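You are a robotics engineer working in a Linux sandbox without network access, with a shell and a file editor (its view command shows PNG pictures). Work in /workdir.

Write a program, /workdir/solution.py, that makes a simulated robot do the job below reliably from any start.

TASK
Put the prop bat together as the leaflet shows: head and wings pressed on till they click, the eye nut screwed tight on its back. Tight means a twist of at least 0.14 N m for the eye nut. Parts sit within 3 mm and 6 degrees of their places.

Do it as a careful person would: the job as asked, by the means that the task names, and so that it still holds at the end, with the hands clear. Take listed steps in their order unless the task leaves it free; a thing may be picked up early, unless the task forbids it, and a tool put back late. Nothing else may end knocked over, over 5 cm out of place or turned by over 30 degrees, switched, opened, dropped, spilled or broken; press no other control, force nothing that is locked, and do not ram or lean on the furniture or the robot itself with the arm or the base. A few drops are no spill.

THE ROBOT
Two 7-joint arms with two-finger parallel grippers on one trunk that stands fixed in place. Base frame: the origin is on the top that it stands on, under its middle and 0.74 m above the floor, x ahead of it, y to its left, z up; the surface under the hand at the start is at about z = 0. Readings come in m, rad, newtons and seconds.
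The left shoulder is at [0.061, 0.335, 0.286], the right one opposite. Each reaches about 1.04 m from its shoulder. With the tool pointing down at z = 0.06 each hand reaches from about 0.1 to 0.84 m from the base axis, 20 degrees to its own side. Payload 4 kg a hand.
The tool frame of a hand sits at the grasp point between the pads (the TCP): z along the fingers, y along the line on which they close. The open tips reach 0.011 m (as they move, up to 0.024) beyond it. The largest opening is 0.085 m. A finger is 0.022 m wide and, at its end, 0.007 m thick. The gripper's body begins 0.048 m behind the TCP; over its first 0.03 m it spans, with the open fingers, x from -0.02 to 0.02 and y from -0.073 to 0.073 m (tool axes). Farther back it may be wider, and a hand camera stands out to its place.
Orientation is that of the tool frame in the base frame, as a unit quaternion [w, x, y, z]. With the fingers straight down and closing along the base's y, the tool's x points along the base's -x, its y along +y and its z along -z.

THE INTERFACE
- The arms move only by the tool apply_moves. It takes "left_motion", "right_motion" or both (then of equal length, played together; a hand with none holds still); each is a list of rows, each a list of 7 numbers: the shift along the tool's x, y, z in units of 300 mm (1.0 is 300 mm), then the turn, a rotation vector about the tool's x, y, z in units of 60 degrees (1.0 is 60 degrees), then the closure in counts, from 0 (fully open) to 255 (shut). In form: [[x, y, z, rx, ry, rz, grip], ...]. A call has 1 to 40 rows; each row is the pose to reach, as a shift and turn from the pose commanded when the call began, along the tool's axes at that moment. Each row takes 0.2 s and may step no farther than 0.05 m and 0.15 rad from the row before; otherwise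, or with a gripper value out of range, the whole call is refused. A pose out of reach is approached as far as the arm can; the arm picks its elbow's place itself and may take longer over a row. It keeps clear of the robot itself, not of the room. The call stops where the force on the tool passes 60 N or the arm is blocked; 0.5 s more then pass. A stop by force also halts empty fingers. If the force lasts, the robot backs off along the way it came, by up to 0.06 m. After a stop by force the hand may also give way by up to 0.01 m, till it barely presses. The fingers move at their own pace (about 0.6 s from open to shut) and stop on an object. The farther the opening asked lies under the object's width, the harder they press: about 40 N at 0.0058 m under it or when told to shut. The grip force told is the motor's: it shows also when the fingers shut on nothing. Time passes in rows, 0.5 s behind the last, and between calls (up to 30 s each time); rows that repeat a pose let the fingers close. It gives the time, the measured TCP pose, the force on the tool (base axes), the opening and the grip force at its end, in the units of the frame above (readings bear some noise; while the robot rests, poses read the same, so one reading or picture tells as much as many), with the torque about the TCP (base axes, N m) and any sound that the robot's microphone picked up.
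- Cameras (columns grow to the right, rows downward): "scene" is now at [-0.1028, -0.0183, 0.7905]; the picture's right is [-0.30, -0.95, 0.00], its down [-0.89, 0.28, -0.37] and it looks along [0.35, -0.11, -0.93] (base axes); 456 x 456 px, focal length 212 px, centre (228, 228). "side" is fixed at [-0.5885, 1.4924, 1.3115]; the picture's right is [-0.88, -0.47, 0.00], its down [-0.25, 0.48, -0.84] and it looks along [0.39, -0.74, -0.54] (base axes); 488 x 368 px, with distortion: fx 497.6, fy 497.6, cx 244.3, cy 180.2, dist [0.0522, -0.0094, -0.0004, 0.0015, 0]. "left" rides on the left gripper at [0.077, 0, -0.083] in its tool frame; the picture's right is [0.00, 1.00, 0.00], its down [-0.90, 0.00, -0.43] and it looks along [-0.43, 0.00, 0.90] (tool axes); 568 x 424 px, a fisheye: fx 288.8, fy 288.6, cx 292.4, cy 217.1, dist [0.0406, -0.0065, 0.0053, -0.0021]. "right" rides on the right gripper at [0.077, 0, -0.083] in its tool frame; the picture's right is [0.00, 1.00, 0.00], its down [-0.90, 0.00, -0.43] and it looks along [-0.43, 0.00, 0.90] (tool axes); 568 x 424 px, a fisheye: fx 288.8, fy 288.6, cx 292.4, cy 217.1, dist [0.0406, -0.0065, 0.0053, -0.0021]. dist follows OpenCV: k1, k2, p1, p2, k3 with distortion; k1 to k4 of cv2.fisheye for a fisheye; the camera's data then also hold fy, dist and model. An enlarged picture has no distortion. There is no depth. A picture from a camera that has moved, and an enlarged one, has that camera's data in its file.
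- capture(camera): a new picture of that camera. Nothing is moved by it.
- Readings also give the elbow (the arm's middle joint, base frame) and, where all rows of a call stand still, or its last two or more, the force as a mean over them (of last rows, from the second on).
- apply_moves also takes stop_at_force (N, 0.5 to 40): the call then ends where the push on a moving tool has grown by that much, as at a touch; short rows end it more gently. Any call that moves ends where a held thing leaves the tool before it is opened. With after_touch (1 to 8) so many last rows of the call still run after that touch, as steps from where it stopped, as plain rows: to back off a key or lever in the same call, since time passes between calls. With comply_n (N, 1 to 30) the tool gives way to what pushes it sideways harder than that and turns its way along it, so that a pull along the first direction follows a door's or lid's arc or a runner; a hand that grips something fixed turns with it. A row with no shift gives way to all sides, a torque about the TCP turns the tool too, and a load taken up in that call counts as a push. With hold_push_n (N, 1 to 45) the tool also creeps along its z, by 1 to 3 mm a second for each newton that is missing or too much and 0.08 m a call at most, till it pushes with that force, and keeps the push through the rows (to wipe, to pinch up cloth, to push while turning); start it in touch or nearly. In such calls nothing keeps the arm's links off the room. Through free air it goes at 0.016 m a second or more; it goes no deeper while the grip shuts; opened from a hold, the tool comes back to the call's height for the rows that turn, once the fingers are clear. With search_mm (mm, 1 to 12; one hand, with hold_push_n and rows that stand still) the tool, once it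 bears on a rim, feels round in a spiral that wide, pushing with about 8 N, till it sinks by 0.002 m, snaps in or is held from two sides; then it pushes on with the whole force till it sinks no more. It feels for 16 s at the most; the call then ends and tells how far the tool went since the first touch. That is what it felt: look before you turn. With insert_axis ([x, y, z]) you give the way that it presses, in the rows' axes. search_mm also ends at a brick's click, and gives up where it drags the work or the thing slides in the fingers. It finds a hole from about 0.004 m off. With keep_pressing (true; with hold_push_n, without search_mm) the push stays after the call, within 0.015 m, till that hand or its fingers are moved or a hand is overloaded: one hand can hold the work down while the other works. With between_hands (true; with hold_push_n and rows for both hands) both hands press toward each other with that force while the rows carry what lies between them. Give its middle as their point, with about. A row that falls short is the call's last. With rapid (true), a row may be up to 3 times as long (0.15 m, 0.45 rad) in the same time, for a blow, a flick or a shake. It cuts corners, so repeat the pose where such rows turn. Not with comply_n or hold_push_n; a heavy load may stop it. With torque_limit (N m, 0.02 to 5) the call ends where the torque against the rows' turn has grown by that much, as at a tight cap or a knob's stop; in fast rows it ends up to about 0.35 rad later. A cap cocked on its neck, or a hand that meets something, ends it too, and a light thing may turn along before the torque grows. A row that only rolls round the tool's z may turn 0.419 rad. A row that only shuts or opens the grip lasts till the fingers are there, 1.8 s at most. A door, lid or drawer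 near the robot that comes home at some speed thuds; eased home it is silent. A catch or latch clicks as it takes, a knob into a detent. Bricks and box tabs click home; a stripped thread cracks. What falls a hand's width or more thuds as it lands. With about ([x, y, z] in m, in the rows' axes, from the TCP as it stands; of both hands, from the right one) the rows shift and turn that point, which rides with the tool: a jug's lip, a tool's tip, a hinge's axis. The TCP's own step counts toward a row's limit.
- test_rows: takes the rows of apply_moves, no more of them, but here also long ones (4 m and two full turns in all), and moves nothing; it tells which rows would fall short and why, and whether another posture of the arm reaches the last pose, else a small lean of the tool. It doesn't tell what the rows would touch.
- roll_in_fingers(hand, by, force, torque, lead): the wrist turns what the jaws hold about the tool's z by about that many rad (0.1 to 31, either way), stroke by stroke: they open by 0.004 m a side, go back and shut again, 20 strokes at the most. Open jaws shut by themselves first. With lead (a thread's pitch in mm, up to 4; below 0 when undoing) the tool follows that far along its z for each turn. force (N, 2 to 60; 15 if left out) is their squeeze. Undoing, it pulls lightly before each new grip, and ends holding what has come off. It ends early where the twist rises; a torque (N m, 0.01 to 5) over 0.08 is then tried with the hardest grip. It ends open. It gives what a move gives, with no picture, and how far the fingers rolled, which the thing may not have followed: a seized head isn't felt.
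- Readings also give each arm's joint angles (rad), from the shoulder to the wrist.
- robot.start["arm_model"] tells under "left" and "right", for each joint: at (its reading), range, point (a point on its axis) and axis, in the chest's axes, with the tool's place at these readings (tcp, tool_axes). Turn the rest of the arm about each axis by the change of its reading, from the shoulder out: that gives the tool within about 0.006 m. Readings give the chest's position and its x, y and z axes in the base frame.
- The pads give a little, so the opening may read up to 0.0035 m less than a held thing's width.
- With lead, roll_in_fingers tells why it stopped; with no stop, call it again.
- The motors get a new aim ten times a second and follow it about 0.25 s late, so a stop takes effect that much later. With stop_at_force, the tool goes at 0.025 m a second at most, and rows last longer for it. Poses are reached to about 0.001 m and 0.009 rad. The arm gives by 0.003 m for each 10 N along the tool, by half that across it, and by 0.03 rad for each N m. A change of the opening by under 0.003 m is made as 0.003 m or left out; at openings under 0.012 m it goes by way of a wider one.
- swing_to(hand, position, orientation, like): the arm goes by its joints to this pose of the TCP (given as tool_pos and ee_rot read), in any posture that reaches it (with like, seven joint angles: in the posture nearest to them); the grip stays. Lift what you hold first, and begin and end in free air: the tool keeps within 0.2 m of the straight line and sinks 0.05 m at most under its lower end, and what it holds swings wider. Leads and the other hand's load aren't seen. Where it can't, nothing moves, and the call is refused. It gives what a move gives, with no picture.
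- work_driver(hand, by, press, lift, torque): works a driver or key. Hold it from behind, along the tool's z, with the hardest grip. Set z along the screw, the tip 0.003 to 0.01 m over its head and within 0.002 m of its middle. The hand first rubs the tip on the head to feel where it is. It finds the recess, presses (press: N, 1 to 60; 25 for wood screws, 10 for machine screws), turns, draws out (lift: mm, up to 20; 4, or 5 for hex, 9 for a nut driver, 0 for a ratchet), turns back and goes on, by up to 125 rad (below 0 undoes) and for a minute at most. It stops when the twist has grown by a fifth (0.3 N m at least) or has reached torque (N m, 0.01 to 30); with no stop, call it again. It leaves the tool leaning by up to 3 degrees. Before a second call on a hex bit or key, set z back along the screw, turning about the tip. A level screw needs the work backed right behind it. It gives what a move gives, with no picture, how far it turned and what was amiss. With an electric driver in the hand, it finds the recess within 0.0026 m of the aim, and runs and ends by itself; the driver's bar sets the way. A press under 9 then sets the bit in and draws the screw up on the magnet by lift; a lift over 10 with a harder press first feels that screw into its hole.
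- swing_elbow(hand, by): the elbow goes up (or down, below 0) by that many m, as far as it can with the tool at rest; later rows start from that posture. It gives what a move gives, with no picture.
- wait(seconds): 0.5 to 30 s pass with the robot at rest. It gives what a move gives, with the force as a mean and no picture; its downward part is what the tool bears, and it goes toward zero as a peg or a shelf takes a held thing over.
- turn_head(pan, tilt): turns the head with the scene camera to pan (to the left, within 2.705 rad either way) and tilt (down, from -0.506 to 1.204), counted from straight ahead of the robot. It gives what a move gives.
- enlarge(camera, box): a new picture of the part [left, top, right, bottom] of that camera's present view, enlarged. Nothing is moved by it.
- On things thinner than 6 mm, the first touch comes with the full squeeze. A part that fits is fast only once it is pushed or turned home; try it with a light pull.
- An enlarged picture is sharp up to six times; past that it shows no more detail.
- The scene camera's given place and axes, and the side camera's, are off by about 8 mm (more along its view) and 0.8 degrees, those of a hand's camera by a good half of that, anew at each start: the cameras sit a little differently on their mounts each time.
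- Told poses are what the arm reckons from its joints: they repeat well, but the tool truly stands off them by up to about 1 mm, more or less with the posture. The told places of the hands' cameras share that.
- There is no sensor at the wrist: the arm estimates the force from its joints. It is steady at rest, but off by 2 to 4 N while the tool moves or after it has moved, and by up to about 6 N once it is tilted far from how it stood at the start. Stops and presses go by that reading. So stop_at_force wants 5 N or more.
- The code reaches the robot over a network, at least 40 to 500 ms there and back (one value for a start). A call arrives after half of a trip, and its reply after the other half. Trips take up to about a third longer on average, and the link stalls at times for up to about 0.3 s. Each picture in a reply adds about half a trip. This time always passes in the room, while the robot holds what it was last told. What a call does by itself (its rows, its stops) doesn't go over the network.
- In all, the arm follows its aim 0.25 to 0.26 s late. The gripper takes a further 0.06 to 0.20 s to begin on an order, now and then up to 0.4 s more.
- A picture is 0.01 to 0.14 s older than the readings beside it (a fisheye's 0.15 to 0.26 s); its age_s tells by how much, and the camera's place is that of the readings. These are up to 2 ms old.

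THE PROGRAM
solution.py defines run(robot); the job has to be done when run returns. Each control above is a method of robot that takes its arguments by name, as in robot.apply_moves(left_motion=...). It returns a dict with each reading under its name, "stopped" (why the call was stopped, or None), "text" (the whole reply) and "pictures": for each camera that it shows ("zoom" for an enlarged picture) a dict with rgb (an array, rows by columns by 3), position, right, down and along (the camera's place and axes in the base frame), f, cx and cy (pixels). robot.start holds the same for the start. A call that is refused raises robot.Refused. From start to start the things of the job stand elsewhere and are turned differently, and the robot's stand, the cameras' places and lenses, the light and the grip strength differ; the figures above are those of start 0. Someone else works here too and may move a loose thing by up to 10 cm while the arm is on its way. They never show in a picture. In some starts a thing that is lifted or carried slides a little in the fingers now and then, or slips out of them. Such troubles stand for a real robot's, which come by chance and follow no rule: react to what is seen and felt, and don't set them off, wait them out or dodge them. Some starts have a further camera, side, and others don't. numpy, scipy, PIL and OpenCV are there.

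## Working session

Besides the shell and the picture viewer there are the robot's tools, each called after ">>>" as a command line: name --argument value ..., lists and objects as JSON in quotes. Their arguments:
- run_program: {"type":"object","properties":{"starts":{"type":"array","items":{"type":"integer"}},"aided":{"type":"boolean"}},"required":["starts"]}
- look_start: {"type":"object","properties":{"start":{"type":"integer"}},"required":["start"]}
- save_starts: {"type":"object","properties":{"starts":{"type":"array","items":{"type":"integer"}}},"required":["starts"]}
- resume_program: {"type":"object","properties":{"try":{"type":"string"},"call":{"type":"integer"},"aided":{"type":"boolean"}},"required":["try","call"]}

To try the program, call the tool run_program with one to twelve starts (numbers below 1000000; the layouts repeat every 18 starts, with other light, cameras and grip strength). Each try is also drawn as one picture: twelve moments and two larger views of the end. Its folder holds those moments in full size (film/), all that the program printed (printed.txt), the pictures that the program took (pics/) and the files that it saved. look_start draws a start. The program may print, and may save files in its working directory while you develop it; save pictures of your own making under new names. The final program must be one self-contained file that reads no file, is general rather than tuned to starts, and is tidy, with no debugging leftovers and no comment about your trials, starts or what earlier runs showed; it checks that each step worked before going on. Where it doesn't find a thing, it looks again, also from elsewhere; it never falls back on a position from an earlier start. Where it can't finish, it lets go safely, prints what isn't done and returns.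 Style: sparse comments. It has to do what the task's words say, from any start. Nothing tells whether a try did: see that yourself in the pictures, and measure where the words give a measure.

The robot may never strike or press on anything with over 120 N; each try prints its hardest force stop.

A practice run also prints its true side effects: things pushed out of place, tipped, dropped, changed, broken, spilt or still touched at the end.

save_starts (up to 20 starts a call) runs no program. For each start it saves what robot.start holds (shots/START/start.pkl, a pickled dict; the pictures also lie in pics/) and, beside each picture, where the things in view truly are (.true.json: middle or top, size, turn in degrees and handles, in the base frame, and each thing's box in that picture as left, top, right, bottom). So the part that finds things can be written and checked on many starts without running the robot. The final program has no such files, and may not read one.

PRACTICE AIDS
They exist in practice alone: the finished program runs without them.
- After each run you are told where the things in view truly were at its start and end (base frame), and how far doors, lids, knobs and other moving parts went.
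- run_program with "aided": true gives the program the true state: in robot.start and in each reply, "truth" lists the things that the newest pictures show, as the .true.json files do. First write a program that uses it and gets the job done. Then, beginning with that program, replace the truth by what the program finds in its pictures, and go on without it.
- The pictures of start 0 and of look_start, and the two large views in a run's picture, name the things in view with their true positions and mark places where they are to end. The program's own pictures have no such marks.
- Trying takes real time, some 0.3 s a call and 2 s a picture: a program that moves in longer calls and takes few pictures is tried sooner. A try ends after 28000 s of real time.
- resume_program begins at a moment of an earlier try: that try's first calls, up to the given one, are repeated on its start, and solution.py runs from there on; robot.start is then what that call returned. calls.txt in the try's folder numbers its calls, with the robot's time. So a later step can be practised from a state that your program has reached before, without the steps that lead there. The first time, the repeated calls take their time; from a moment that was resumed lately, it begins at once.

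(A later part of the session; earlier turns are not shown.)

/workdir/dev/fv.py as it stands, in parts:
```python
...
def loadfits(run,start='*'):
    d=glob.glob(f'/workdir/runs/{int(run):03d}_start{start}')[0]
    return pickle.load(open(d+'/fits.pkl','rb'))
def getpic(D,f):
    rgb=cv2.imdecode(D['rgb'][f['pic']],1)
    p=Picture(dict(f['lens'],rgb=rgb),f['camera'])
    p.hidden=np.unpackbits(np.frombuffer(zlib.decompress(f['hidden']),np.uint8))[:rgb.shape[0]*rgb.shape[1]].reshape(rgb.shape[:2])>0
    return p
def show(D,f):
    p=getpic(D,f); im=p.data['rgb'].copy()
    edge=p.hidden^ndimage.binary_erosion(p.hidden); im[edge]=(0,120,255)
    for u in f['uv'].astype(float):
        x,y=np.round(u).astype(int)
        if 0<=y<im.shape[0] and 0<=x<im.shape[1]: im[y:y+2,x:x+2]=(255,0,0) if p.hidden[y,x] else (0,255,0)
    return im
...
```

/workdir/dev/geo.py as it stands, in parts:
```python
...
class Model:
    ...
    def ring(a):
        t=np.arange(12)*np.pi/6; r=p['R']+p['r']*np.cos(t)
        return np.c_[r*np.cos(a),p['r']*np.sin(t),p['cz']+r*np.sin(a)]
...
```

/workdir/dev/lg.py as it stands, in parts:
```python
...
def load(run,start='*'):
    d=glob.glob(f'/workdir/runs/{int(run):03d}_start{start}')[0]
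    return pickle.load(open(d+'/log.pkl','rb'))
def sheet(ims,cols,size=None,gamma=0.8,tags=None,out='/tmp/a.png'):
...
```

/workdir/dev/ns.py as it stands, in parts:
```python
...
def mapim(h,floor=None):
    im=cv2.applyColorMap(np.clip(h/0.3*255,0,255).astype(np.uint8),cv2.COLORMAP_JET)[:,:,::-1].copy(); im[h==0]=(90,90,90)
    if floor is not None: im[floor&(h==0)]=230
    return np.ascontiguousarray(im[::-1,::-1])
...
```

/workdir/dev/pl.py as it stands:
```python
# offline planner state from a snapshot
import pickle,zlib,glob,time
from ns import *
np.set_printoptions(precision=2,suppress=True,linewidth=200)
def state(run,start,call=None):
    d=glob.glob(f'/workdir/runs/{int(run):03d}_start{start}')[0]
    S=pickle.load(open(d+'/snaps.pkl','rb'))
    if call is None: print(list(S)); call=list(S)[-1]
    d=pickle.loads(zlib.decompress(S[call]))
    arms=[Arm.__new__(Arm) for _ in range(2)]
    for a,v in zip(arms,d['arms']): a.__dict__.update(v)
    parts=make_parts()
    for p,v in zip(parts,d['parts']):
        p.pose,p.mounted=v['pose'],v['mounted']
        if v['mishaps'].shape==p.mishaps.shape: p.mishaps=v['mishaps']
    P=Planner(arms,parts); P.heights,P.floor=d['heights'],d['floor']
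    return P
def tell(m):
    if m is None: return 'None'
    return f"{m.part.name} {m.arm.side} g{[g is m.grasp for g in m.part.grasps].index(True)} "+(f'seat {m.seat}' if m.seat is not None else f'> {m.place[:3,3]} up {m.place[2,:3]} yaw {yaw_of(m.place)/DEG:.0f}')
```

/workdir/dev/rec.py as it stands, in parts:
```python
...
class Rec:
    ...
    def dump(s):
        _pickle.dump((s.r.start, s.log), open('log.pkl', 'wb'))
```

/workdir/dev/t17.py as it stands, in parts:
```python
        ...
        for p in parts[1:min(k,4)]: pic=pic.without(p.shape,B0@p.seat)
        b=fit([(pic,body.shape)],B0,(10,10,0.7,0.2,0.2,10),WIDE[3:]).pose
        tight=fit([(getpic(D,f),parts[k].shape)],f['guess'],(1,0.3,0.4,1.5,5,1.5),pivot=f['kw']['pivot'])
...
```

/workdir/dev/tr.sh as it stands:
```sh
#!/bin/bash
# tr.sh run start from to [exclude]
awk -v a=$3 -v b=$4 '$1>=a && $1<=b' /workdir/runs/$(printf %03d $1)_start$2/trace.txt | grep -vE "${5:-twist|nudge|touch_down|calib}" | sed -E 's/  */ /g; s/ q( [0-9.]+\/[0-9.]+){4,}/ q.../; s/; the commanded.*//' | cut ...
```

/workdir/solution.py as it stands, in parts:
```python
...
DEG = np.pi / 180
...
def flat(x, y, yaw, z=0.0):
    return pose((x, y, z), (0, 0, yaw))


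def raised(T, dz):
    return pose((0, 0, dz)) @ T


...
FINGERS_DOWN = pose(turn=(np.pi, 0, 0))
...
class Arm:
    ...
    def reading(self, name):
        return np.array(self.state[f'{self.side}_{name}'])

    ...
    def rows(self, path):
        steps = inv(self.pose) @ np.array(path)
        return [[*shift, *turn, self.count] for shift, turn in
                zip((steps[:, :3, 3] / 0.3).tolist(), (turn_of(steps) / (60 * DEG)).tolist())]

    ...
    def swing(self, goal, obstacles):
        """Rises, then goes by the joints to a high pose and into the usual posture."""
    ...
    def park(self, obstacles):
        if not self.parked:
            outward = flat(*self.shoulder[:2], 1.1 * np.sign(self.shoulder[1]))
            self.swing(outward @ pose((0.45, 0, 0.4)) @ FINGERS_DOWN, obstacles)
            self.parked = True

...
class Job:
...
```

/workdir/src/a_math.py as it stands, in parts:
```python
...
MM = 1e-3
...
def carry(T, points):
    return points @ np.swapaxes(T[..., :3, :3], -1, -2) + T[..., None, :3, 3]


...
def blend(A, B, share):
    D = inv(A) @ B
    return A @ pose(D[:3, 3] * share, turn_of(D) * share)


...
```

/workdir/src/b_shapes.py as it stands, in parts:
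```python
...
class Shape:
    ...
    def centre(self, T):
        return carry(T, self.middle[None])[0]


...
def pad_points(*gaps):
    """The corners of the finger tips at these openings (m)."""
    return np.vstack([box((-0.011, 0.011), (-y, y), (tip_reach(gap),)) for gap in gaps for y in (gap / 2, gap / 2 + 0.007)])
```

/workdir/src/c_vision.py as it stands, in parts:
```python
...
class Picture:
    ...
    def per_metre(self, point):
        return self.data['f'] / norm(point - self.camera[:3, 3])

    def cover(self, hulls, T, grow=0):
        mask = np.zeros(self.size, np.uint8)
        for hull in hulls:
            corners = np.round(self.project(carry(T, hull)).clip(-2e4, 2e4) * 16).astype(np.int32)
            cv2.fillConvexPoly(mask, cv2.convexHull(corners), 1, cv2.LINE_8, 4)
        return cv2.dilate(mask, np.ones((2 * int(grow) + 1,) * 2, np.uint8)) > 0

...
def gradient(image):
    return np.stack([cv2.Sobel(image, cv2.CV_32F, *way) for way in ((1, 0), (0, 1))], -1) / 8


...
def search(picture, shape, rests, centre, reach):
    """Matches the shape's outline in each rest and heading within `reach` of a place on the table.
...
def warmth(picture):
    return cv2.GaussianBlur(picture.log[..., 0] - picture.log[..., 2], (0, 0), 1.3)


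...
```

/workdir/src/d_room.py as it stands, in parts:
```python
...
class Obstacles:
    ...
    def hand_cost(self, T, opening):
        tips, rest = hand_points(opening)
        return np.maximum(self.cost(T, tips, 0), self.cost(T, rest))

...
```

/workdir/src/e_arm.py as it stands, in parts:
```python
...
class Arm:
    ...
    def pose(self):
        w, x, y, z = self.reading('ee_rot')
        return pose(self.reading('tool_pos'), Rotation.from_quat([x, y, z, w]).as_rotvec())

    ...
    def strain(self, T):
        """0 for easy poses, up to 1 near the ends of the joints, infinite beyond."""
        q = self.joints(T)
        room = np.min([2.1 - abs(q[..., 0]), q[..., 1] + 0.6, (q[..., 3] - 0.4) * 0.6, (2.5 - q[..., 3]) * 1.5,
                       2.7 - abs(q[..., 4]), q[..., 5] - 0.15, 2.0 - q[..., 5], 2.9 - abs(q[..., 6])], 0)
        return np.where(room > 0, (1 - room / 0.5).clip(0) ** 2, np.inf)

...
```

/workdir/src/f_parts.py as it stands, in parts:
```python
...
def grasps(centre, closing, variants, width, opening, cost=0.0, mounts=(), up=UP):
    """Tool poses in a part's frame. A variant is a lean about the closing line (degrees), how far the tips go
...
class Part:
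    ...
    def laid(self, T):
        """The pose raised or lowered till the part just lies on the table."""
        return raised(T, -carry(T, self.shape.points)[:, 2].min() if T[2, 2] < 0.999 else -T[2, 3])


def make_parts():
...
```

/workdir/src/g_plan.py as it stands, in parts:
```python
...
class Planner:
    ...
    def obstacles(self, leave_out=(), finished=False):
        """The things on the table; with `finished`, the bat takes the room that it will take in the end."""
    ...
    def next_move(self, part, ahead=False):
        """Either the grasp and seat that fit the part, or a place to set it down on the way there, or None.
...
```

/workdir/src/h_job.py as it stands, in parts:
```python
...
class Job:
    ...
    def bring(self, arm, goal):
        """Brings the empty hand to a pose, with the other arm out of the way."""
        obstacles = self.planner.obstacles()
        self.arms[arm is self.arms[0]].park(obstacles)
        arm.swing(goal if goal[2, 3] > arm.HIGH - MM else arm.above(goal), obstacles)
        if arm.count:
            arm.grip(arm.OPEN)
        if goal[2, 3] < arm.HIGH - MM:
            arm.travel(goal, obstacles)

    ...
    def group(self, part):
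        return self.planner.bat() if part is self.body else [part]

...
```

```bash
cd /workdir && grep -E '^ *(43[3-9]|44[0-9]|45[0-5]) ' runs/025_start17/moves.txt | cut -c1-150 | sed -E 's/  */ /g' | tail -14; cd dev; python - <<'EOF'
from pl import *
P=state(25,17,455); h=P.parts[1]; print(h.pose[2,:3],h.pose[2,3]); g=h.grasps[76]; T=h.pose@g.pose
print(g.width,g.pose[:3,1],'tool z',T[:3,2],'y',T[:3,1],carry(T,pad_points(g.width))[:,2]*1e3)
P=state(25,6); n=P.parts[4]; print(n.pose, P.next_move(n))
now=P.obstacles([n]); here=n.laid(n.pose)
for k,g in enumerate(n.grasps):
    T=here@g.pose
    print(k,'tilt',round(np.degrees(np.arccos(-T[2,2]))),'y',T[2,1].round(2),'pad',(carry(T,pad_points(g.width,g.opening))[:,2].min()*1e3).round(1),[float(a.strain(T).round(2)) for a in P.arms],now.hand_cost(T,g.opening)) if T[2,2]<-0.3 and abs(T[2,1])<0.5 else 0
im=mapim(P.obstacles().layers[2][0],P.floor); from PIL import Image; Image.fromarray(im).resize((1100,575),0).save('/tmp/a.png')
EOF
```

```text
442 apply l 2 p [366.9 81.1 33.6] F [-1.8 2.9 4.1] T [ 1.8 -2. 2. ] gap 51.8 q [ 0. 0.8 -0.2 2.2 -1.2 0.6 -0. ]
443 apply l 2 p [369.2 80.8 30. ] F [-1.5 2.5 3.9] T [ 1.9 -1.8 0.8] gap 51.8 q [ 0. 0.8 -0.2 2.2 -1.2 0.6 -0. ]
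444 apply l 3 p [369.3 80.9 30.1] F [-1.5 2.4 3.8] T [ 1.9 -1.8 0.9] gap 51.8 q [ 0. 0.8 -0.2 2.2 -1.2 0.6 -0. ]
445 apply l 3 p [369.2 80.9 29.1] F [-1.6 2.7 3.7] T [ 1.9 -1.1 1.4] gap 51.8 q [ 0. 0.8 -0.2 2.2 -1.2 0.6 0. ]
446 apply l 3 p [369.4 81.1 28.2] F [-1. 3.1 4.6] T [ 1.4 -0.7 2.1] gap 51.8 q [ 0. 0.8 -0.2 2.2 -1.2 0.6 0. ]
447 apply l 3 p [369.4 81.1 28.1] F [-1. 3.2 6.6] T [ 1.6 -0.5 2. ] gap 51.8 q [ 0. 0.8 -0.2 2.2 -1.2 0.6 -0. ]
448 apply l 3 p [369.4 81.1 28. ] F [-1.1 3.7 9.1] T [1.9 0.3 1.7] gap 51.8 q [ 0. 0.8 -0.2 2.2 -1.2 0.6 -0. ]
449 apply l 3 p [369.3 81.3 28.2] F [-1. 3.2 4.6] T [ 1.4 -1. 2.1] gap 51.8 q [ 0. 0.8 -0.2 2.2 -1.2 0.6 0. ]
450 apply l 2 p [369.1 81.4 30.3] F [-1. 3.3 3.4] T [ 0.3 -0.8 0.8] gap 51.8 q [ 0. 0.8 -0.2 2.2 -1.2 0.6 -0. ]
451 apply l 1 p [369. 81.3 30.3] F [-1. 3.2 3.7] T [ 0.5 -0.5 0.8] gap 29.4 q [ 0. 0.8 -0.2 2.2 -1.2 0.6 -0. ]
452 apply l 1 p [369. 81.4 30.3] F [-1. 3.1 3.8] T [ 0.5 -0.5 0.8] gap 29.4 q [ 0. 0.8 -0.2 2.2 -1.2 0.6 -0. ]
453 apply l 1 p [369. 81.4 30.2] F [-0.9 3.3 3.6] T [ 0.5 -0.6 0.8] gap 51.8 q [ 0. 0.8 -0.2 2.2 -1.2 0.6 -0. ]
454 apply l 1 p [369. 81.4 30.2] F [-0.9 3.3 3.6] T [ 0.6 -0.6 0.8] gap 51.8 q [ 0. 0.8 -0.2 2.2 -1.2 0.6 -0. ]
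455 apply l 4 p [360.2 85.6 78.8] F [-1.6 1.3 3.6] T [ 3.9 -1.6 0.3] gap 51.8 q [ 0.1 0.7 -0.1 2.2 -1.1 0.7 -0.2]
[-0.55 -0.83  0.  ] 0.015425609243530966
0.033 [ 0.71 -0.71 -0.  ] tool z [-0.14 -0.62 -0.77] y [ 0.87 -0.44  0.2 ] [14.47 21.04  1.21  7.78 13.07 22.43 -0.19  9.17]
[56, 88, 118, 161, 207]
[[ 1.   -0.02 -0.08 -0.  ]
 [-0.08 -0.21 -0.98  0.04]
 [ 0.    0.98 -0.21  0.01]
 [ 0.    0.    0.    1.  ]] None
0 tilt 45 y 0.0 pad 1.0 [inf, inf] inf
1 tilt 45 y -0.0 pad 1.0 [0.06, inf] inf
2 tilt 40 y 0.0 pad 1.0 [inf, inf] inf
3 tilt 40 y -0.0 pad 1.0 [0.06, inf] inf
4 tilt 22 y 0.0 pad 1.0 [inf, inf] inf
5 tilt 22 y -0.0 pad 1.0 [0.07, inf] inf
6 tilt 0 y 0.0 pad 0.8 [inf, 0.34] inf
7 tilt 0 y -0.0 pad 0.8 [0.57, 0.94] inf
8 tilt 28 y 0.0 pad 1.1 [inf, 0.02] inf
9 tilt 28 y -0.0 pad 1.1 [inf, inf] inf
16 tilt 0 y 0.0 pad 1.4 [0.6, 0.33] inf
17 tilt 0 y -0.0 pad 1.4 [0.6, 0.33] inf
18 tilt 28 y 0.0 pad 1.4 [0.06, 0.02] inf
19 tilt 28 y -0.0 pad 1.4 [0.65, 0.33] inf
20 tilt 28 y 0.0 pad 1.4 [inf, 0.98] inf
21 tilt 28 y -0.0 pad 1.4 [inf, 0.98] inf
```

View /tmp/a.png

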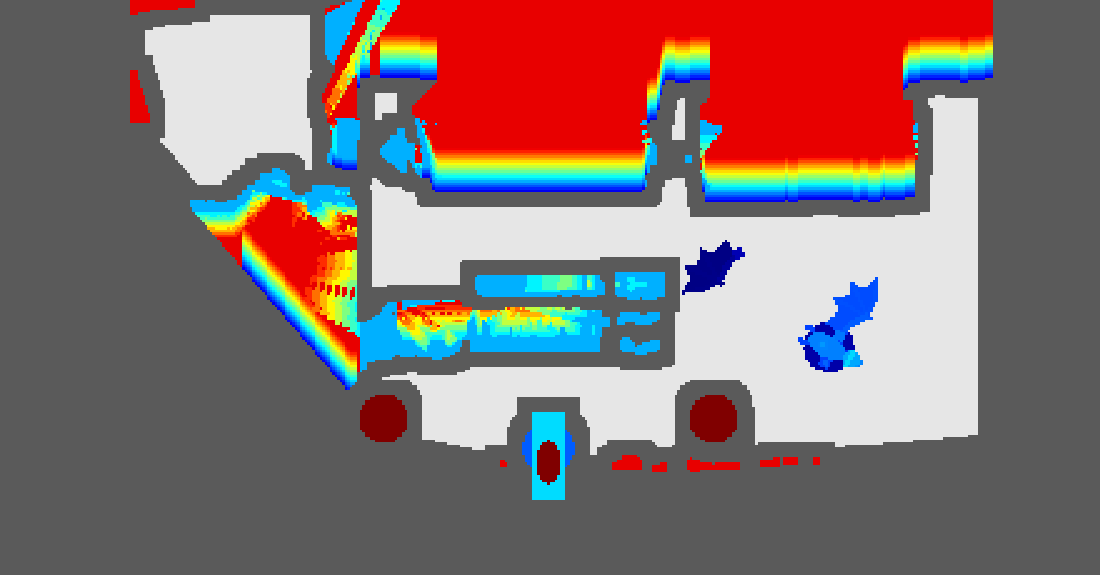

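```bash
cd /workdir && grep 'examine -> eye' runs/025_start6/trace.txt | sed -E 's/  */ /g' | cut -c1-200; cd dev; cat > nuts.py <<'EOF'
import glob,re,sys
T=[];F=[]
for f in sorted(glob.glob('/workdir/runs/02[2-9]_start*/trace.txt')):
    for l in open(f):
        if 'examine -> eye' in l:
            q=max(float(x) for x in re.findall(r'(\d\.\d\d)/\d\.\d\d',l)); m=re.search(r'err \[(.*?)\]',l)
            e=max(abs(float(x)) for x in m.group(1).split()) if m else 999
            (T if e<15 else F).append((q,f.split('/')[3],int(re.search(r'pic (\d+)',l).group(1)),'None' not in l))
print('true',sorted(T)[:8],len(T)); print('false',sorted(F)[::-1][:10],len(F))
EOF
python nuts.py; for z in 0.3 0.15; do sed "s/(10,10,0.7,0.2,0.2,10),WIDE\[3:\]/(10,10,$z,0.2,0.2,10),WIDE[3:]/" t17.py > t18.py; echo z $z; python t18.py | grep -E 'fit rel'; done
```

```text
 17 examine -> eye nut None pic 9 q 0.26/1.00 0.38/1.00 0.40/1.00 0.34/1.00 0.36/1.00 0.32/1.00 guess err [-161.3 511.3 12.7] yaw 130.0 tilt 0.0/102
 18 examine -> eye nut [-0.6 39.5 9.9] y-5 t102 pic 10 q 0.49/1.00 0.45/1.00 0.49/1.00 0.43/1.00 0.47/1.00 0.63/1.00 0.56/1.00 0.50/1.00 0.65/1.00 0.56/1.00 err [-375. 689.2 0. ] yaw 21.5 tilt 102.0/1
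true [(0.57, '022_start5', 11, False), (0.61, '022_start3', 10, True), (0.61, '024_start3', 11, True), (0.62, '024_start10', 45, True), (0.65, '025_start15', 7, True), (0.67, '025_start4', 8, True), (0.69, '025_start16', 7, True), (0.7, '025_start12', 8, True)] 88
false [(0.65, '025_start6', 10, True), (0.64, '025_start8', 9, True), (0.63, '024_start5', 8, False), (0.59, '025_start2', 9, False), (0.59, '024_start10', 53, False), (0.52, '023_start1', 36, False), (0.5, '023_start1', 43, False), (0.5, '023_start1', 30, False), (0.46, '023_start1', 18, False), (0.46, '022_start5', 8, False)] 24
z 0.3
    fit rel mean [-0.71 -0.38  0.89] sd [0.46 0.51 0.39]
    fit rel mean [-0.08  0.    0.43] sd [0.63 0.65 0.88]
    fit rel mean [ 0.07 -0.03  1.1 ] sd [0.55 0.64 1.02]
    fit rel mean [-0.02 -0.07 -0.18] sd [0.54 0.58 0.75]
z 0.15
    fit rel mean [-0.58 -0.36  0.56] sd [0.49 0.51 0.46]
    fit rel mean [-0.1   0.04  0.43] sd [0.6  0.65 0.95]
    fit rel mean [ 0.08 -0.01  1.06] sd [0.57 0.64 0.97]
    fit rel mean [-0.02 -0.07 -0.19] sd [0.54 0.59 0.77]
```

```bash
cd /workdir/dev && python - <<'EOF'
from fv import *
ims=[];tags=[]
for r,s,p in ((25,6,10),(25,8,9),(24,5,8),(25,2,9),(24,10,53),(22,5,11),(22,3,10),(24,3,11),(24,10,45),(25,15,7),(25,4,8),(25,16,7)):
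    D=loadfits(r,s); c=[f for f in D['fits'] if f['pic']==p]; f=max(c,key=lambda f:f['result'][1]); ims.append(show(D,f)); tags.append(f"{r}/{s} {f['result'][1]:.2f} {ims[-1].shape[0]}")
sheet(ims,4,size=330,tags=tags)
EOF
```

```text
(no output)
```

View /tmp/a.png

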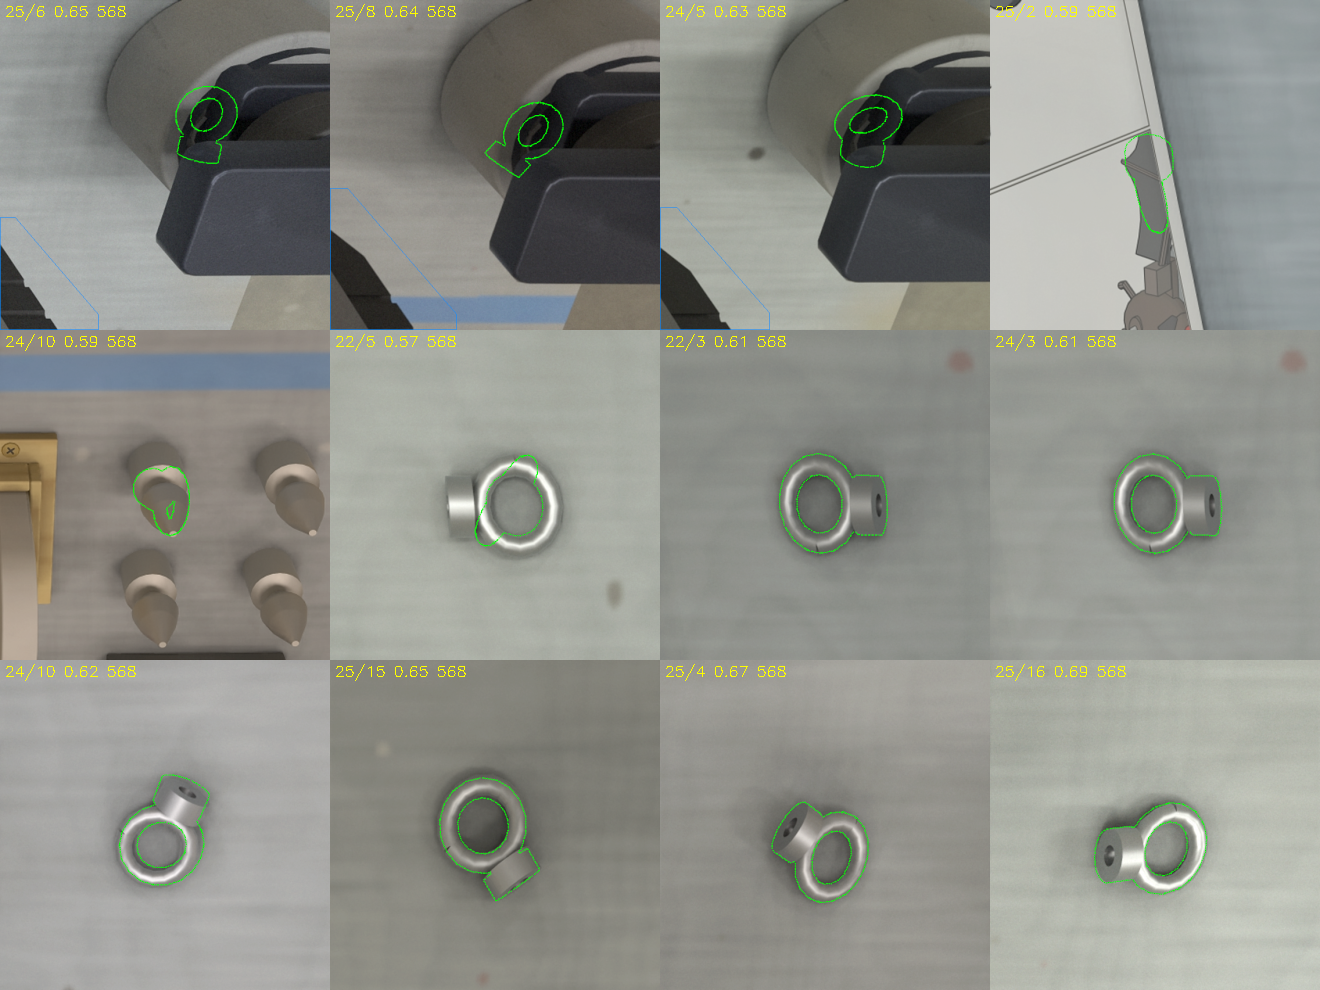

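```bash
cd /workdir/dev && cat > t19.py <<'EOF'
from fv import *
parts=make_parts(); nut=parts[4]
def feats(p,T):
    sh=nut.shape; pm=p.per_metre(sh.centre(T))*MM
    inside=p.cover(sh.hulls,T); ring=p.cover(sh.hulls,T,9*pm)&~p.cover(sh.hulls,T,2.5*pm)&~p.hidden
    light=p.log.mean(-1); 
    if ring.sum()<50 or inside.sum()<50: return None
    g=norm(gradient(cv2.GaussianBlur(light,(0,0),0.4*pm)),axis=-1)*pm
    base=np.median(light[ring]); w=warmth(p)
    return np.mean(g[ring]>0.06),np.percentile(light[inside],97)-base,np.percentile(light[inside],97)-np.percentile(light[inside],20),np.median(light[inside])-base,np.median(w[inside])-np.median(w[ring])
T=[];F=[]
for d in sorted(glob.glob('/workdir/runs/02[2-9]_start*')):
    try: D=pickle.load(open(d+'/fits.pkl','rb'))
    except Exception: continue
    for n in sorted({f['pic'] for f in D['fits'] if f['points']==len(nut.shape.points) and tuple(f['doubt'])[:2]==(10,10)}):
        f=max([f for f in D['fits'] if f['pic']==n],key=lambda f:f['result'][1]); P=f['result'][0]
        t=f['truth'].get('eye nut'); ok=t is not None and norm(nut.shape.centre(P)-t['centre'])<0.006
        x=feats(getpic(D,f),P)
        if x: (T if ok else F).append((f['result'][1],*x,P[2,2]>0.9))
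T=np.array(T);F=np.array(F)
print('true',len(T)); 
for s in (0,1): print(np.percentile(T[T[:,-1]==s],[0,5,50,95,100],axis=0))
print('false'); print(F[np.argsort(-F[:,0])][:16])
EOF
python t19.py
```

```text
true 85
[[ 0.61  0.01  0.14  0.47 -0.33 -0.    0.  ]
 [ 0.66  0.02  0.26  0.63 -0.3   0.    0.  ]
 [ 0.85  0.06  0.47  0.87 -0.19  0.01  0.  ]
 [ 0.93  0.11  0.57  1.13 -0.08  0.03  0.  ]
 [ 0.95  0.13  0.62  1.2   0.    0.03  0.  ]]
[[ 0.71  0.    0.27  0.53 -0.31 -0.    1.  ]
 [ 0.72  0.    0.28  0.55 -0.29  0.    1.  ]
 [ 0.83  0.03  0.38  0.63 -0.13  0.01  1.  ]
 [ 0.93  0.07  0.44  0.8  -0.05  0.02  1.  ]
 [ 0.94  0.07  0.52  0.92 -0.03  0.02  1.  ]]
false
[[ 0.77  0.03  0.39  0.57 -0.12  0.01  1.  ]
 [ 0.65  0.07  0.44  0.63 -0.01  0.01  0.  ]
 [ 0.65  0.31  0.79  1.33 -0.28 -0.06  0.  ]
 [ 0.64  0.23  0.14  1.12 -0.51 -0.06  0.  ]
 [ 0.63  0.29  0.37  0.94 -0.32 -0.06  0.  ]
 [ 0.59  0.23  0.06  0.63 -0.54 -0.01  0.  ]
 [ 0.59  0.1   0.39  0.65 -0.21  0.08  1.  ]
 [ 0.57  0.4   0.52  0.86 -0.2  -0.    1.  ]
 [ 0.52  0.28  0.36  0.81 -0.03 -0.01  1.  ]
 [ 0.5   0.14 -0.9   0.37 -1.22 -0.34  1.  ]
 [ 0.5   0.08  0.01  0.6  -0.39  0.01  1.  ]
 [ 0.46  0.23  0.12  1.1  -0.26 -0.    1.  ]
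 [ 0.46  0.15  0.45  0.09  0.41  0.1   1.  ]
 [ 0.45  0.14  0.12  0.21 -0.    0.06  1.  ]
 [ 0.43  0.17  0.15  0.6  -0.37 -0.02  1.  ]
 [ 0.42  0.17  0.47  0.09  0.42  0.1   1.  ]]
```

```bash
cd /workdir && cat > dev/probe.py <<'EOF'

def run(robot):
    import pickle
    job = Job(robot); L, R = job.arms; ob = job.planner.obstacles(); out = []
    for a, o in ((L, R), (R, L)):
        sg = np.sign(o.shoulder[1])
        for radius in (0.45, 0.62):
            a.park(ob)
            o.swing(flat(*o.shoulder[:2], 1.1 * sg) @ pose((radius, 0, 0.4)) @ FINGERS_DOWN, ob)
            for yaw in np.arange(0, 360, 60) * DEG:
                T0 = flat(0.36, 0.1 * sg, yaw, 0.3) @ FINGERS_DOWN
                if not np.isfinite(a.strain(T0)): continue
                try: a.swing(raised(T0, 0.06), ob)
                except Setback: continue
                for th in np.array([85, 55, 20]) * DEG:
                    for z in (0.03, 0.12, 0.24, 0.36):
                        P = [flat(*(o.shoulder[:2] + r * np.array([np.cos(th), -sg * np.sin(th)]) + [max(0, 0.12 - 0.061 - r * np.cos(th)), 0]), yaw, z) @ FINGERS_DOWN for r in np.arange(0.26, 0.02, -0.015)]
                        P = [raised(P[0], 0.36 - z)] + P
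                        try: t = robot.test_rows(**{a.side + '_motion': a.rows(P)})['text']
                        except robot.Refused as e: t = 'REF ' + str(e)
                        out.append(dict(side=a.side, radius=radius, P=P, text=t, other=o.pose, q=a.reading('joint angles'), yaw=yaw, th=th, z=z))
    pickle.dump(out, open('probe.pkl', 'wb'))
EOF
cat src/*.py dev/probe.py > solution.py
```

```text
(no output)
```

>>> run_program --starts '[1]' --aided true

```text
start 1: the program crashed; ended at 70 s after 72 calls; force stops 0; side effects: none; picture: runs/026_start1/film.png
truly, at the start (base frame, m): bat body middle [0.272, 0.119, 0.042], turned 90.0 degrees; bat head middle [0.348, -0.105, 0.016], turned 25.0 degrees; left bat wing middle [0.191, -0.168, 0.008], turned 129.0 degrees; right bat wing middle [0.361, -0.257, 0.008], turned 91.0 degrees; eye nut middle [0.425, -0.127, 0.006], turned -87.0 degrees; bat leaflet middle [0.605, 0.06, 0.133], turned -89.0 degrees; small headstone middle [0.33, 0.315, 0.044], turned -90.0 degrees
truly, at the end (base frame, m): bat body middle [0.272, 0.119, 0.042], turned 90.0 degrees; bat head middle [0.348, -0.105, 0.016], turned 25.0 degrees; left bat wing middle [0.191, -0.168, 0.008], turned 129.0 degrees; right bat wing middle [0.361, -0.257, 0.008], turned 91.0 degrees; eye nut middle [0.425, -0.127, 0.006], turned -87.0 degrees; tall picket middle [0.278, 0.753, 0.089], turned -90.0 degrees; tall picket middle [0.278, 0.697, 0.089], turned -90.0 degrees; short picket middle [0.222, 0.697, 0.074], turned -90.0 degrees
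Traceback (most recent call last):
  File "solution.py", line 703, in swing
    self.state = self.robot.swing_to(hand=self.side, position=goal[:3, 3].tolist(), orientation=[w, x, y, z],
                 ~~~~~~~~~~~~~~~~~~~^^^^^^^^^^^^^^^^^^^^^^^^^^^^^^^^^^^^^^^^^^^^^^^^^^^^^^^^^^^^^^^^^^^^^^^^^
Refused: it found no way there; nothing moved

During handling of the above exception, another exception occurred:

Traceback (most recent call last):
  File "solution.py", line 1423, in run
    o.swing(flat(*o.shoulder[:2], 1.1 * sg) @ pose((radius, 0, 0.4)) @ FINGERS_DOWN, ob)
    ~~~~~~~^^^^^^^^^^^^^^^^^^^^^^^^^^^^^^^^^^^^^^^^^^^^^^^^^^^^^^^^^^^^^^^^^^^^^^^^^^^^^
  File "solution.py", line 706, in swing
    self.travel(goal, obstacles)
    ~~~~~~~~~~~^^^^^^^^^^^^^^^^^
  File "solution.py", line 678, in travel
    raise Setback(f'the {self.side} arm found no way')
<run_path>.Setback: the right arm found no way
```

```bash
cd /workdir && sed -i 's/for radius in (0.45, 0.62)/for radius in (0.45, 0.57)/; s/pose((radius, 0, 0.4))/pose((radius, 0, 0.4 if radius < 0.5 else 0.34))/' dev/probe.py && cat src/*.py dev/probe.py > solution.py
```

```text
(no output)
```

>>> run_program --starts '[1]' --aided true

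```text
start 1: the program ran to its end; ended at 218 s after 268 calls; force stops 0; side effects: none; picture: runs/027_start1/film.png
truly, at the start (base frame, m): bat body middle [0.272, 0.119, 0.042], turned 90.0 degrees; bat head middle [0.348, -0.105, 0.016], turned 25.0 degrees; left bat wing middle [0.191, -0.168, 0.008], turned 129.0 degrees; right bat wing middle [0.361, -0.257, 0.008], turned 91.0 degrees; eye nut middle [0.425, -0.127, 0.006], turned -87.0 degrees; bat leaflet middle [0.605, 0.06, 0.133], turned -89.0 degrees; small headstone middle [0.33, 0.315, 0.044], turned -90.0 degrees
truly, at the end (base frame, m): bat body middle [0.272, 0.119, 0.042], turned 90.0 degrees; bat head middle [0.348, -0.105, 0.016], turned 25.0 degrees; left bat wing middle [0.191, -0.168, 0.008], turned 129.0 degrees; right bat wing middle [0.361, -0.257, 0.008], turned 91.0 degrees; eye nut middle [0.425, -0.127, 0.006], turned -87.0 degrees; tall picket middle [0.278, 0.753, 0.089], turned -90.0 degrees; tall picket middle [0.278, 0.697, 0.089], turned -90.0 degrees; short picket middle [0.222, 0.753, 0.074], turned -90.0 degrees; short picket middle [0.222, 0.697, 0.074], turned -90.0 degrees; bat leaflet middle [0.605, 0.06, 0.133], turned -89.0 degrees; small headstone middle [0.33, 0.315, 0.044], turned -90.0 degrees; finial middle [0.267, 0.287, 0.024], turned 90.0 degrees; finial middle [0.211, 0.287, 0.024], turned 90.0 degrees; finial middle [0.267, 0.345, 0.024], turned 90.0 degrees; finial middle [0.211, 0.345, 0.024], turned 90.0 degrees
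```

```bash
cd /workdir/dev && cat > t20.py <<'EOF'
from pl import *
import re,collections
O=pickle.load(open('/workdir/runs/027_start1/probe.pkl','rb')); P=state(24,1,None) if 0 else state(25,6,56)
print(collections.Counter(re.sub(r'.*\(row \d+: ([^;]*);.*',r'\1',o['text'].split('\n')[0])[:60] for o in O))
tab=collections.defaultdict(list)
for o in O:
    m=re.search(r'\(row (\d+): ([^;]*); short by ([\d.]+)',o['text'])
    a=P.arms[o['side']=='right']; b=P.arms[o['side']!='right']
    if not m: continue
    k=int(m.group(1))-1; T=o['P'][k]
    if 'other arm' not in m.group(2) or k<2: tab[o['side'],o['radius'],round(o['yaw']/DEG),round(o['th']/DEG)].append(f"{m.group(2)[:7]}{k}"); continue
    T=blend(T,o['P'][k-1],min(float(m.group(3))/0.015,1))
    tab[o['side'],o['radius'],round(o['yaw']/DEG),round(o['th']/DEG)].append(f"{norm(T[:2,3]-b.shoulder[:2])/MM:.0f}")
for k,v in tab.items(): print(k,*v)
EOF
python t20.py
```

```text
Counter({'the arm would meet the other arm': 135, "the arm would meet the robot's body": 63, 'joint 6 at its end (1 is at the shoulder)': 42})
('left', 0.45, 0, 85) the arm12 the arm12 134 74
('left', 0.45, 0, 55) the arm11 the arm11 125 73
('left', 0.45, 0, 20) 110 117 117 joint 611
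('left', 0.45, 60, 85) 109 112 112 joint 616
('left', 0.45, 60, 55) 108 114 110 joint 616
('left', 0.45, 60, 20) 110 107 105 joint 610
('left', 0.45, 180, 85) the arm12 the arm12 134 74
('left', 0.45, 180, 55) 118 125 125 73
('left', 0.45, 180, 20) the arm9 149 144 joint 610
('left', 0.45, 240, 85) the arm10 156 145 99
('left', 0.45, 240, 55) the arm9 155 146 98
('left', 0.45, 240, 20) the arm10 146 104 joint 610
('left', 0.45, 300, 85) the arm12 132 120 80
('left', 0.45, 300, 55) the arm11 123 130 78
('left', 0.45, 300, 20) the arm10 the arm10 140 joint 610
('left', 0.57, 0, 85) the arm12 the arm12 134 joint 617
('left', 0.57, 0, 55) the arm11 the arm11 125 joint 616
('left', 0.57, 0, 20) 110 the arm11 117 joint 610
('left', 0.57, 60, 85) 109 112 112 joint 616
('left', 0.57, 60, 55) 109 115 110 joint 616
('left', 0.57, 60, 20) 110 106 105 joint 610
('left', 0.57, 180, 85) the arm12 the arm12 134 joint 617
('left', 0.57, 180, 55) 118 125 125 joint 616
('left', 0.57, 180, 20) the arm9 149 144 joint 610
('left', 0.57, 240, 85) the arm10 156 145 joint 617
('left', 0.57, 240, 55) the arm9 155 147 joint 616
('left', 0.57, 240, 20) the arm10 146 105 joint 610
('left', 0.57, 300, 85) the arm12 132 120 75
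('left', 0.57, 300, 55) the arm11 123 130 74
('left', 0.57, 300, 20) the arm10 the arm10 140 joint 610
('right', 0.45, 0, 85) the arm12 the arm12 134 74
('right', 0.45, 0, 55) the arm11 the arm11 125 74
('right', 0.45, 0, 20) 110 the arm11 117 joint 611
('right', 0.45, 60, 85) the arm12 131 120 77
('right', 0.45, 60, 55) the arm11 123 130 76
('right', 0.45, 60, 20) the arm10 the arm10 140 joint 611
('right', 0.45, 120, 85) the arm10 151 144 98
('right', 0.45, 120, 55) the arm9 155 146 96
('right', 0.45, 120, 20) the arm10 147 104 joint 610
('right', 0.45, 180, 85) the arm12 the arm12 133 74
('right', 0.45, 180, 55) the arm11 124 125 73
('right', 0.45, 180, 20) the arm9 149 144 joint 611
('right', 0.45, 300, 85) 107 111 111 joint 617
('right', 0.45, 300, 55) 107 the arm12 110 joint 616
('right', 0.45, 300, 20) 110 the arm12 108 joint 610
('right', 0.57, 0, 85) the arm12 the arm12 134 joint 617
('right', 0.57, 0, 55) the arm11 the arm11 125 joint 616
('right', 0.57, 0, 20) 114 the arm11 118 joint 611
('right', 0.57, 60, 85) the arm12 132 121 joint 617
('right', 0.57, 60, 55) the arm11 124 131 joint 616
('right', 0.57, 60, 20) the arm10 the arm10 140 joint 610
('right', 0.57, 120, 85) the arm10 155 145 joint 617
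('right', 0.57, 120, 55) the arm9 155 147 joint 616
('right', 0.57, 120, 20) the arm10 147 105 joint 610
('right', 0.57, 180, 85) the arm12 121 135 joint 617
('right', 0.57, 180, 55) the arm11 125 125 joint 616
('right', 0.57, 180, 20) the arm9 150 146 joint 610
('right', 0.57, 300, 85) 109 111 111 joint 616
('right', 0.57, 300, 55) 109 115 110 joint 616
('right', 0.57, 300, 20) 110 the arm12 105 joint 69
```

```bash
cd /workdir && for s in 2 8 13 17; do echo "## $s"; grep -E 'step|no way|could not' runs/025_start$s/trace.txt | sed -E 's/  */ /g' | grep -B1 'no way' | grep -v '^--' | cut -c1-80 | paste - - | head -5;  done; dev/tr.sh 25 2 52 135 'twist|nudge|touch_down|calib|TEST'
```

```text
## 2
 69 step body left g2 > [ 130. -160. 0.] y120 t0	 90 SETBACK in travel the left arm found no way
 104 step body left g9 > [ 110. -120. 0.] y-40 t0	 112 SETBACK in travel the left arm found no way
 112 step body left g9 > [ 110. -120. 0.] y-40 t0	 118 SETBACK in travel the left arm found no way
 118 step body left g8 > [ 110. -120. 0.] y-40 t0	 124 SETBACK in travel the left arm found no way
 124 step body left g8 > [ 110. -120. 0.] y-40 t0	 130 SETBACK in travel the left arm found no way
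## 8
 177 step left wing left g0 seat 0	 199 SETBACK in travel the left arm found no way
 212 step left wing left g0 seat 0	 230 SETBACK in travel the left arm found no way
 243 step left wing left g1 seat 0	 264 SETBACK in travel the left arm found no way
 277 step left wing left g1 seat 0	 298 SETBACK in travel the left arm found no way
 311 step left wing left g0 seat 0	 328 SETBACK in travel the left arm found no way
## 13
 120 step eye nut left g17 > [ 190. -260. 9.9] y78 t102	 151 SETBACK in travel the left arm found no way
 155 SETBACK in travel the left arm found no way	 162 SETBACK in travel the left arm found no way
 163 SETBACK in rise the left arm could not rise	 166 SETBACK in travel the left arm found no way
 167 SETBACK in rise the left arm could not rise	 170 SETBACK in travel the left arm found no way
 171 SETBACK in rise the left arm could not rise	 174 SETBACK in travel the left arm found no way
## 17
 77 step left wing left g0 > [ 110. -180. 0.] y90 t0	 98 SETBACK in travel the left arm found no way
 144 step left wing left g2 > [ 110. -140. 0.] y120 t0	 166 SETBACK in travel the left arm found no way
 247 step eye nut left g3 > [ 510. -380. 0.] y60 t0	 278 SETBACK in travel the left arm found no way
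 327 step head left g0 seat 0	 402 SETBACK in travel the left arm found no way
 52 scan (0, 0.55)
 56 step body left g7 > [ 110. -140. 0.] y-60 t0
 62 examine -> body None pic 25 q 0.23/1.00 0.06/1.00 guess err [ 73.7 -14.5 0. ] yaw 0.0 tilt 0.2/0
 62 take -> None
 62 scan (0, -0.2)
 69 examine -> body [ 58.3 -202.8 0.7] y-2 t0 pic 27 q... err [-2.9 2.2 0.8] yaw -0.9 tilt 0.5/0
 69 step body left g2 > [ 130. -160. 0.] y120 t0
 75 examine -> body [ 60.5 -205.9 0.9] y-2 t0 pic 28 q 0.97/1.00 err [-0.9 -0.8 1. ] yaw -0.7 tilt 0.4/0
 86 take -> z 75.0 F [-1.6 -0.2 -0.1] gap 37.1 g 33 off [-0.4 0. 0.3] [ 0.1 0.5 -0. ] q3 -0.1
 89 EVENT swing_elbow None ['left hand out of reach, approached as far as the arm can: row 1'] [37.1, 85.0]
 90 SETBACK in travel the left arm found no way
 95 in_hand -> pic 29 q 1.00/0.26 moved [0.2 0. 0.4] [-0. -0.3 0. ] err [-0.7 -0.8 1.2] yaw -0.7 tilt 0.2/0 gap 37.1
 104 step body left g9 > [ 110. -120. 0.] y-40 t0
 111 EVENT swing_elbow None ['left hand out of reach, approached as far as the arm can: row 1'] [85.0, 85.0]
 112 SETBACK in travel the left arm found no way
 112 step body left g9 > [ 110. -120. 0.] y-40 t0
 117 EVENT swing_elbow None ['left hand out of reach, approached as far as the arm can: row 1'] [85.0, 85.0]
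 118 SETBACK in travel the left arm found no way
 118 step body left g8 > [ 110. -120. 0.] y-40 t0
 123 EVENT swing_elbow None ['left hand out of reach, approached as far as the arm can: row 1'] [85.0, 85.0]
 124 SETBACK in travel the left arm found no way
 124 step body left g8 > [ 110. -120. 0.] y-40 t0
 129 EVENT swing_elbow None ['left hand out of reach, approached as far as the arm can: row 1'] [85.0, 85.0]
 130 SETBACK in travel the left arm found no way
 130 step body left g3 > [ 150. -120. 0.] y0 t0
```

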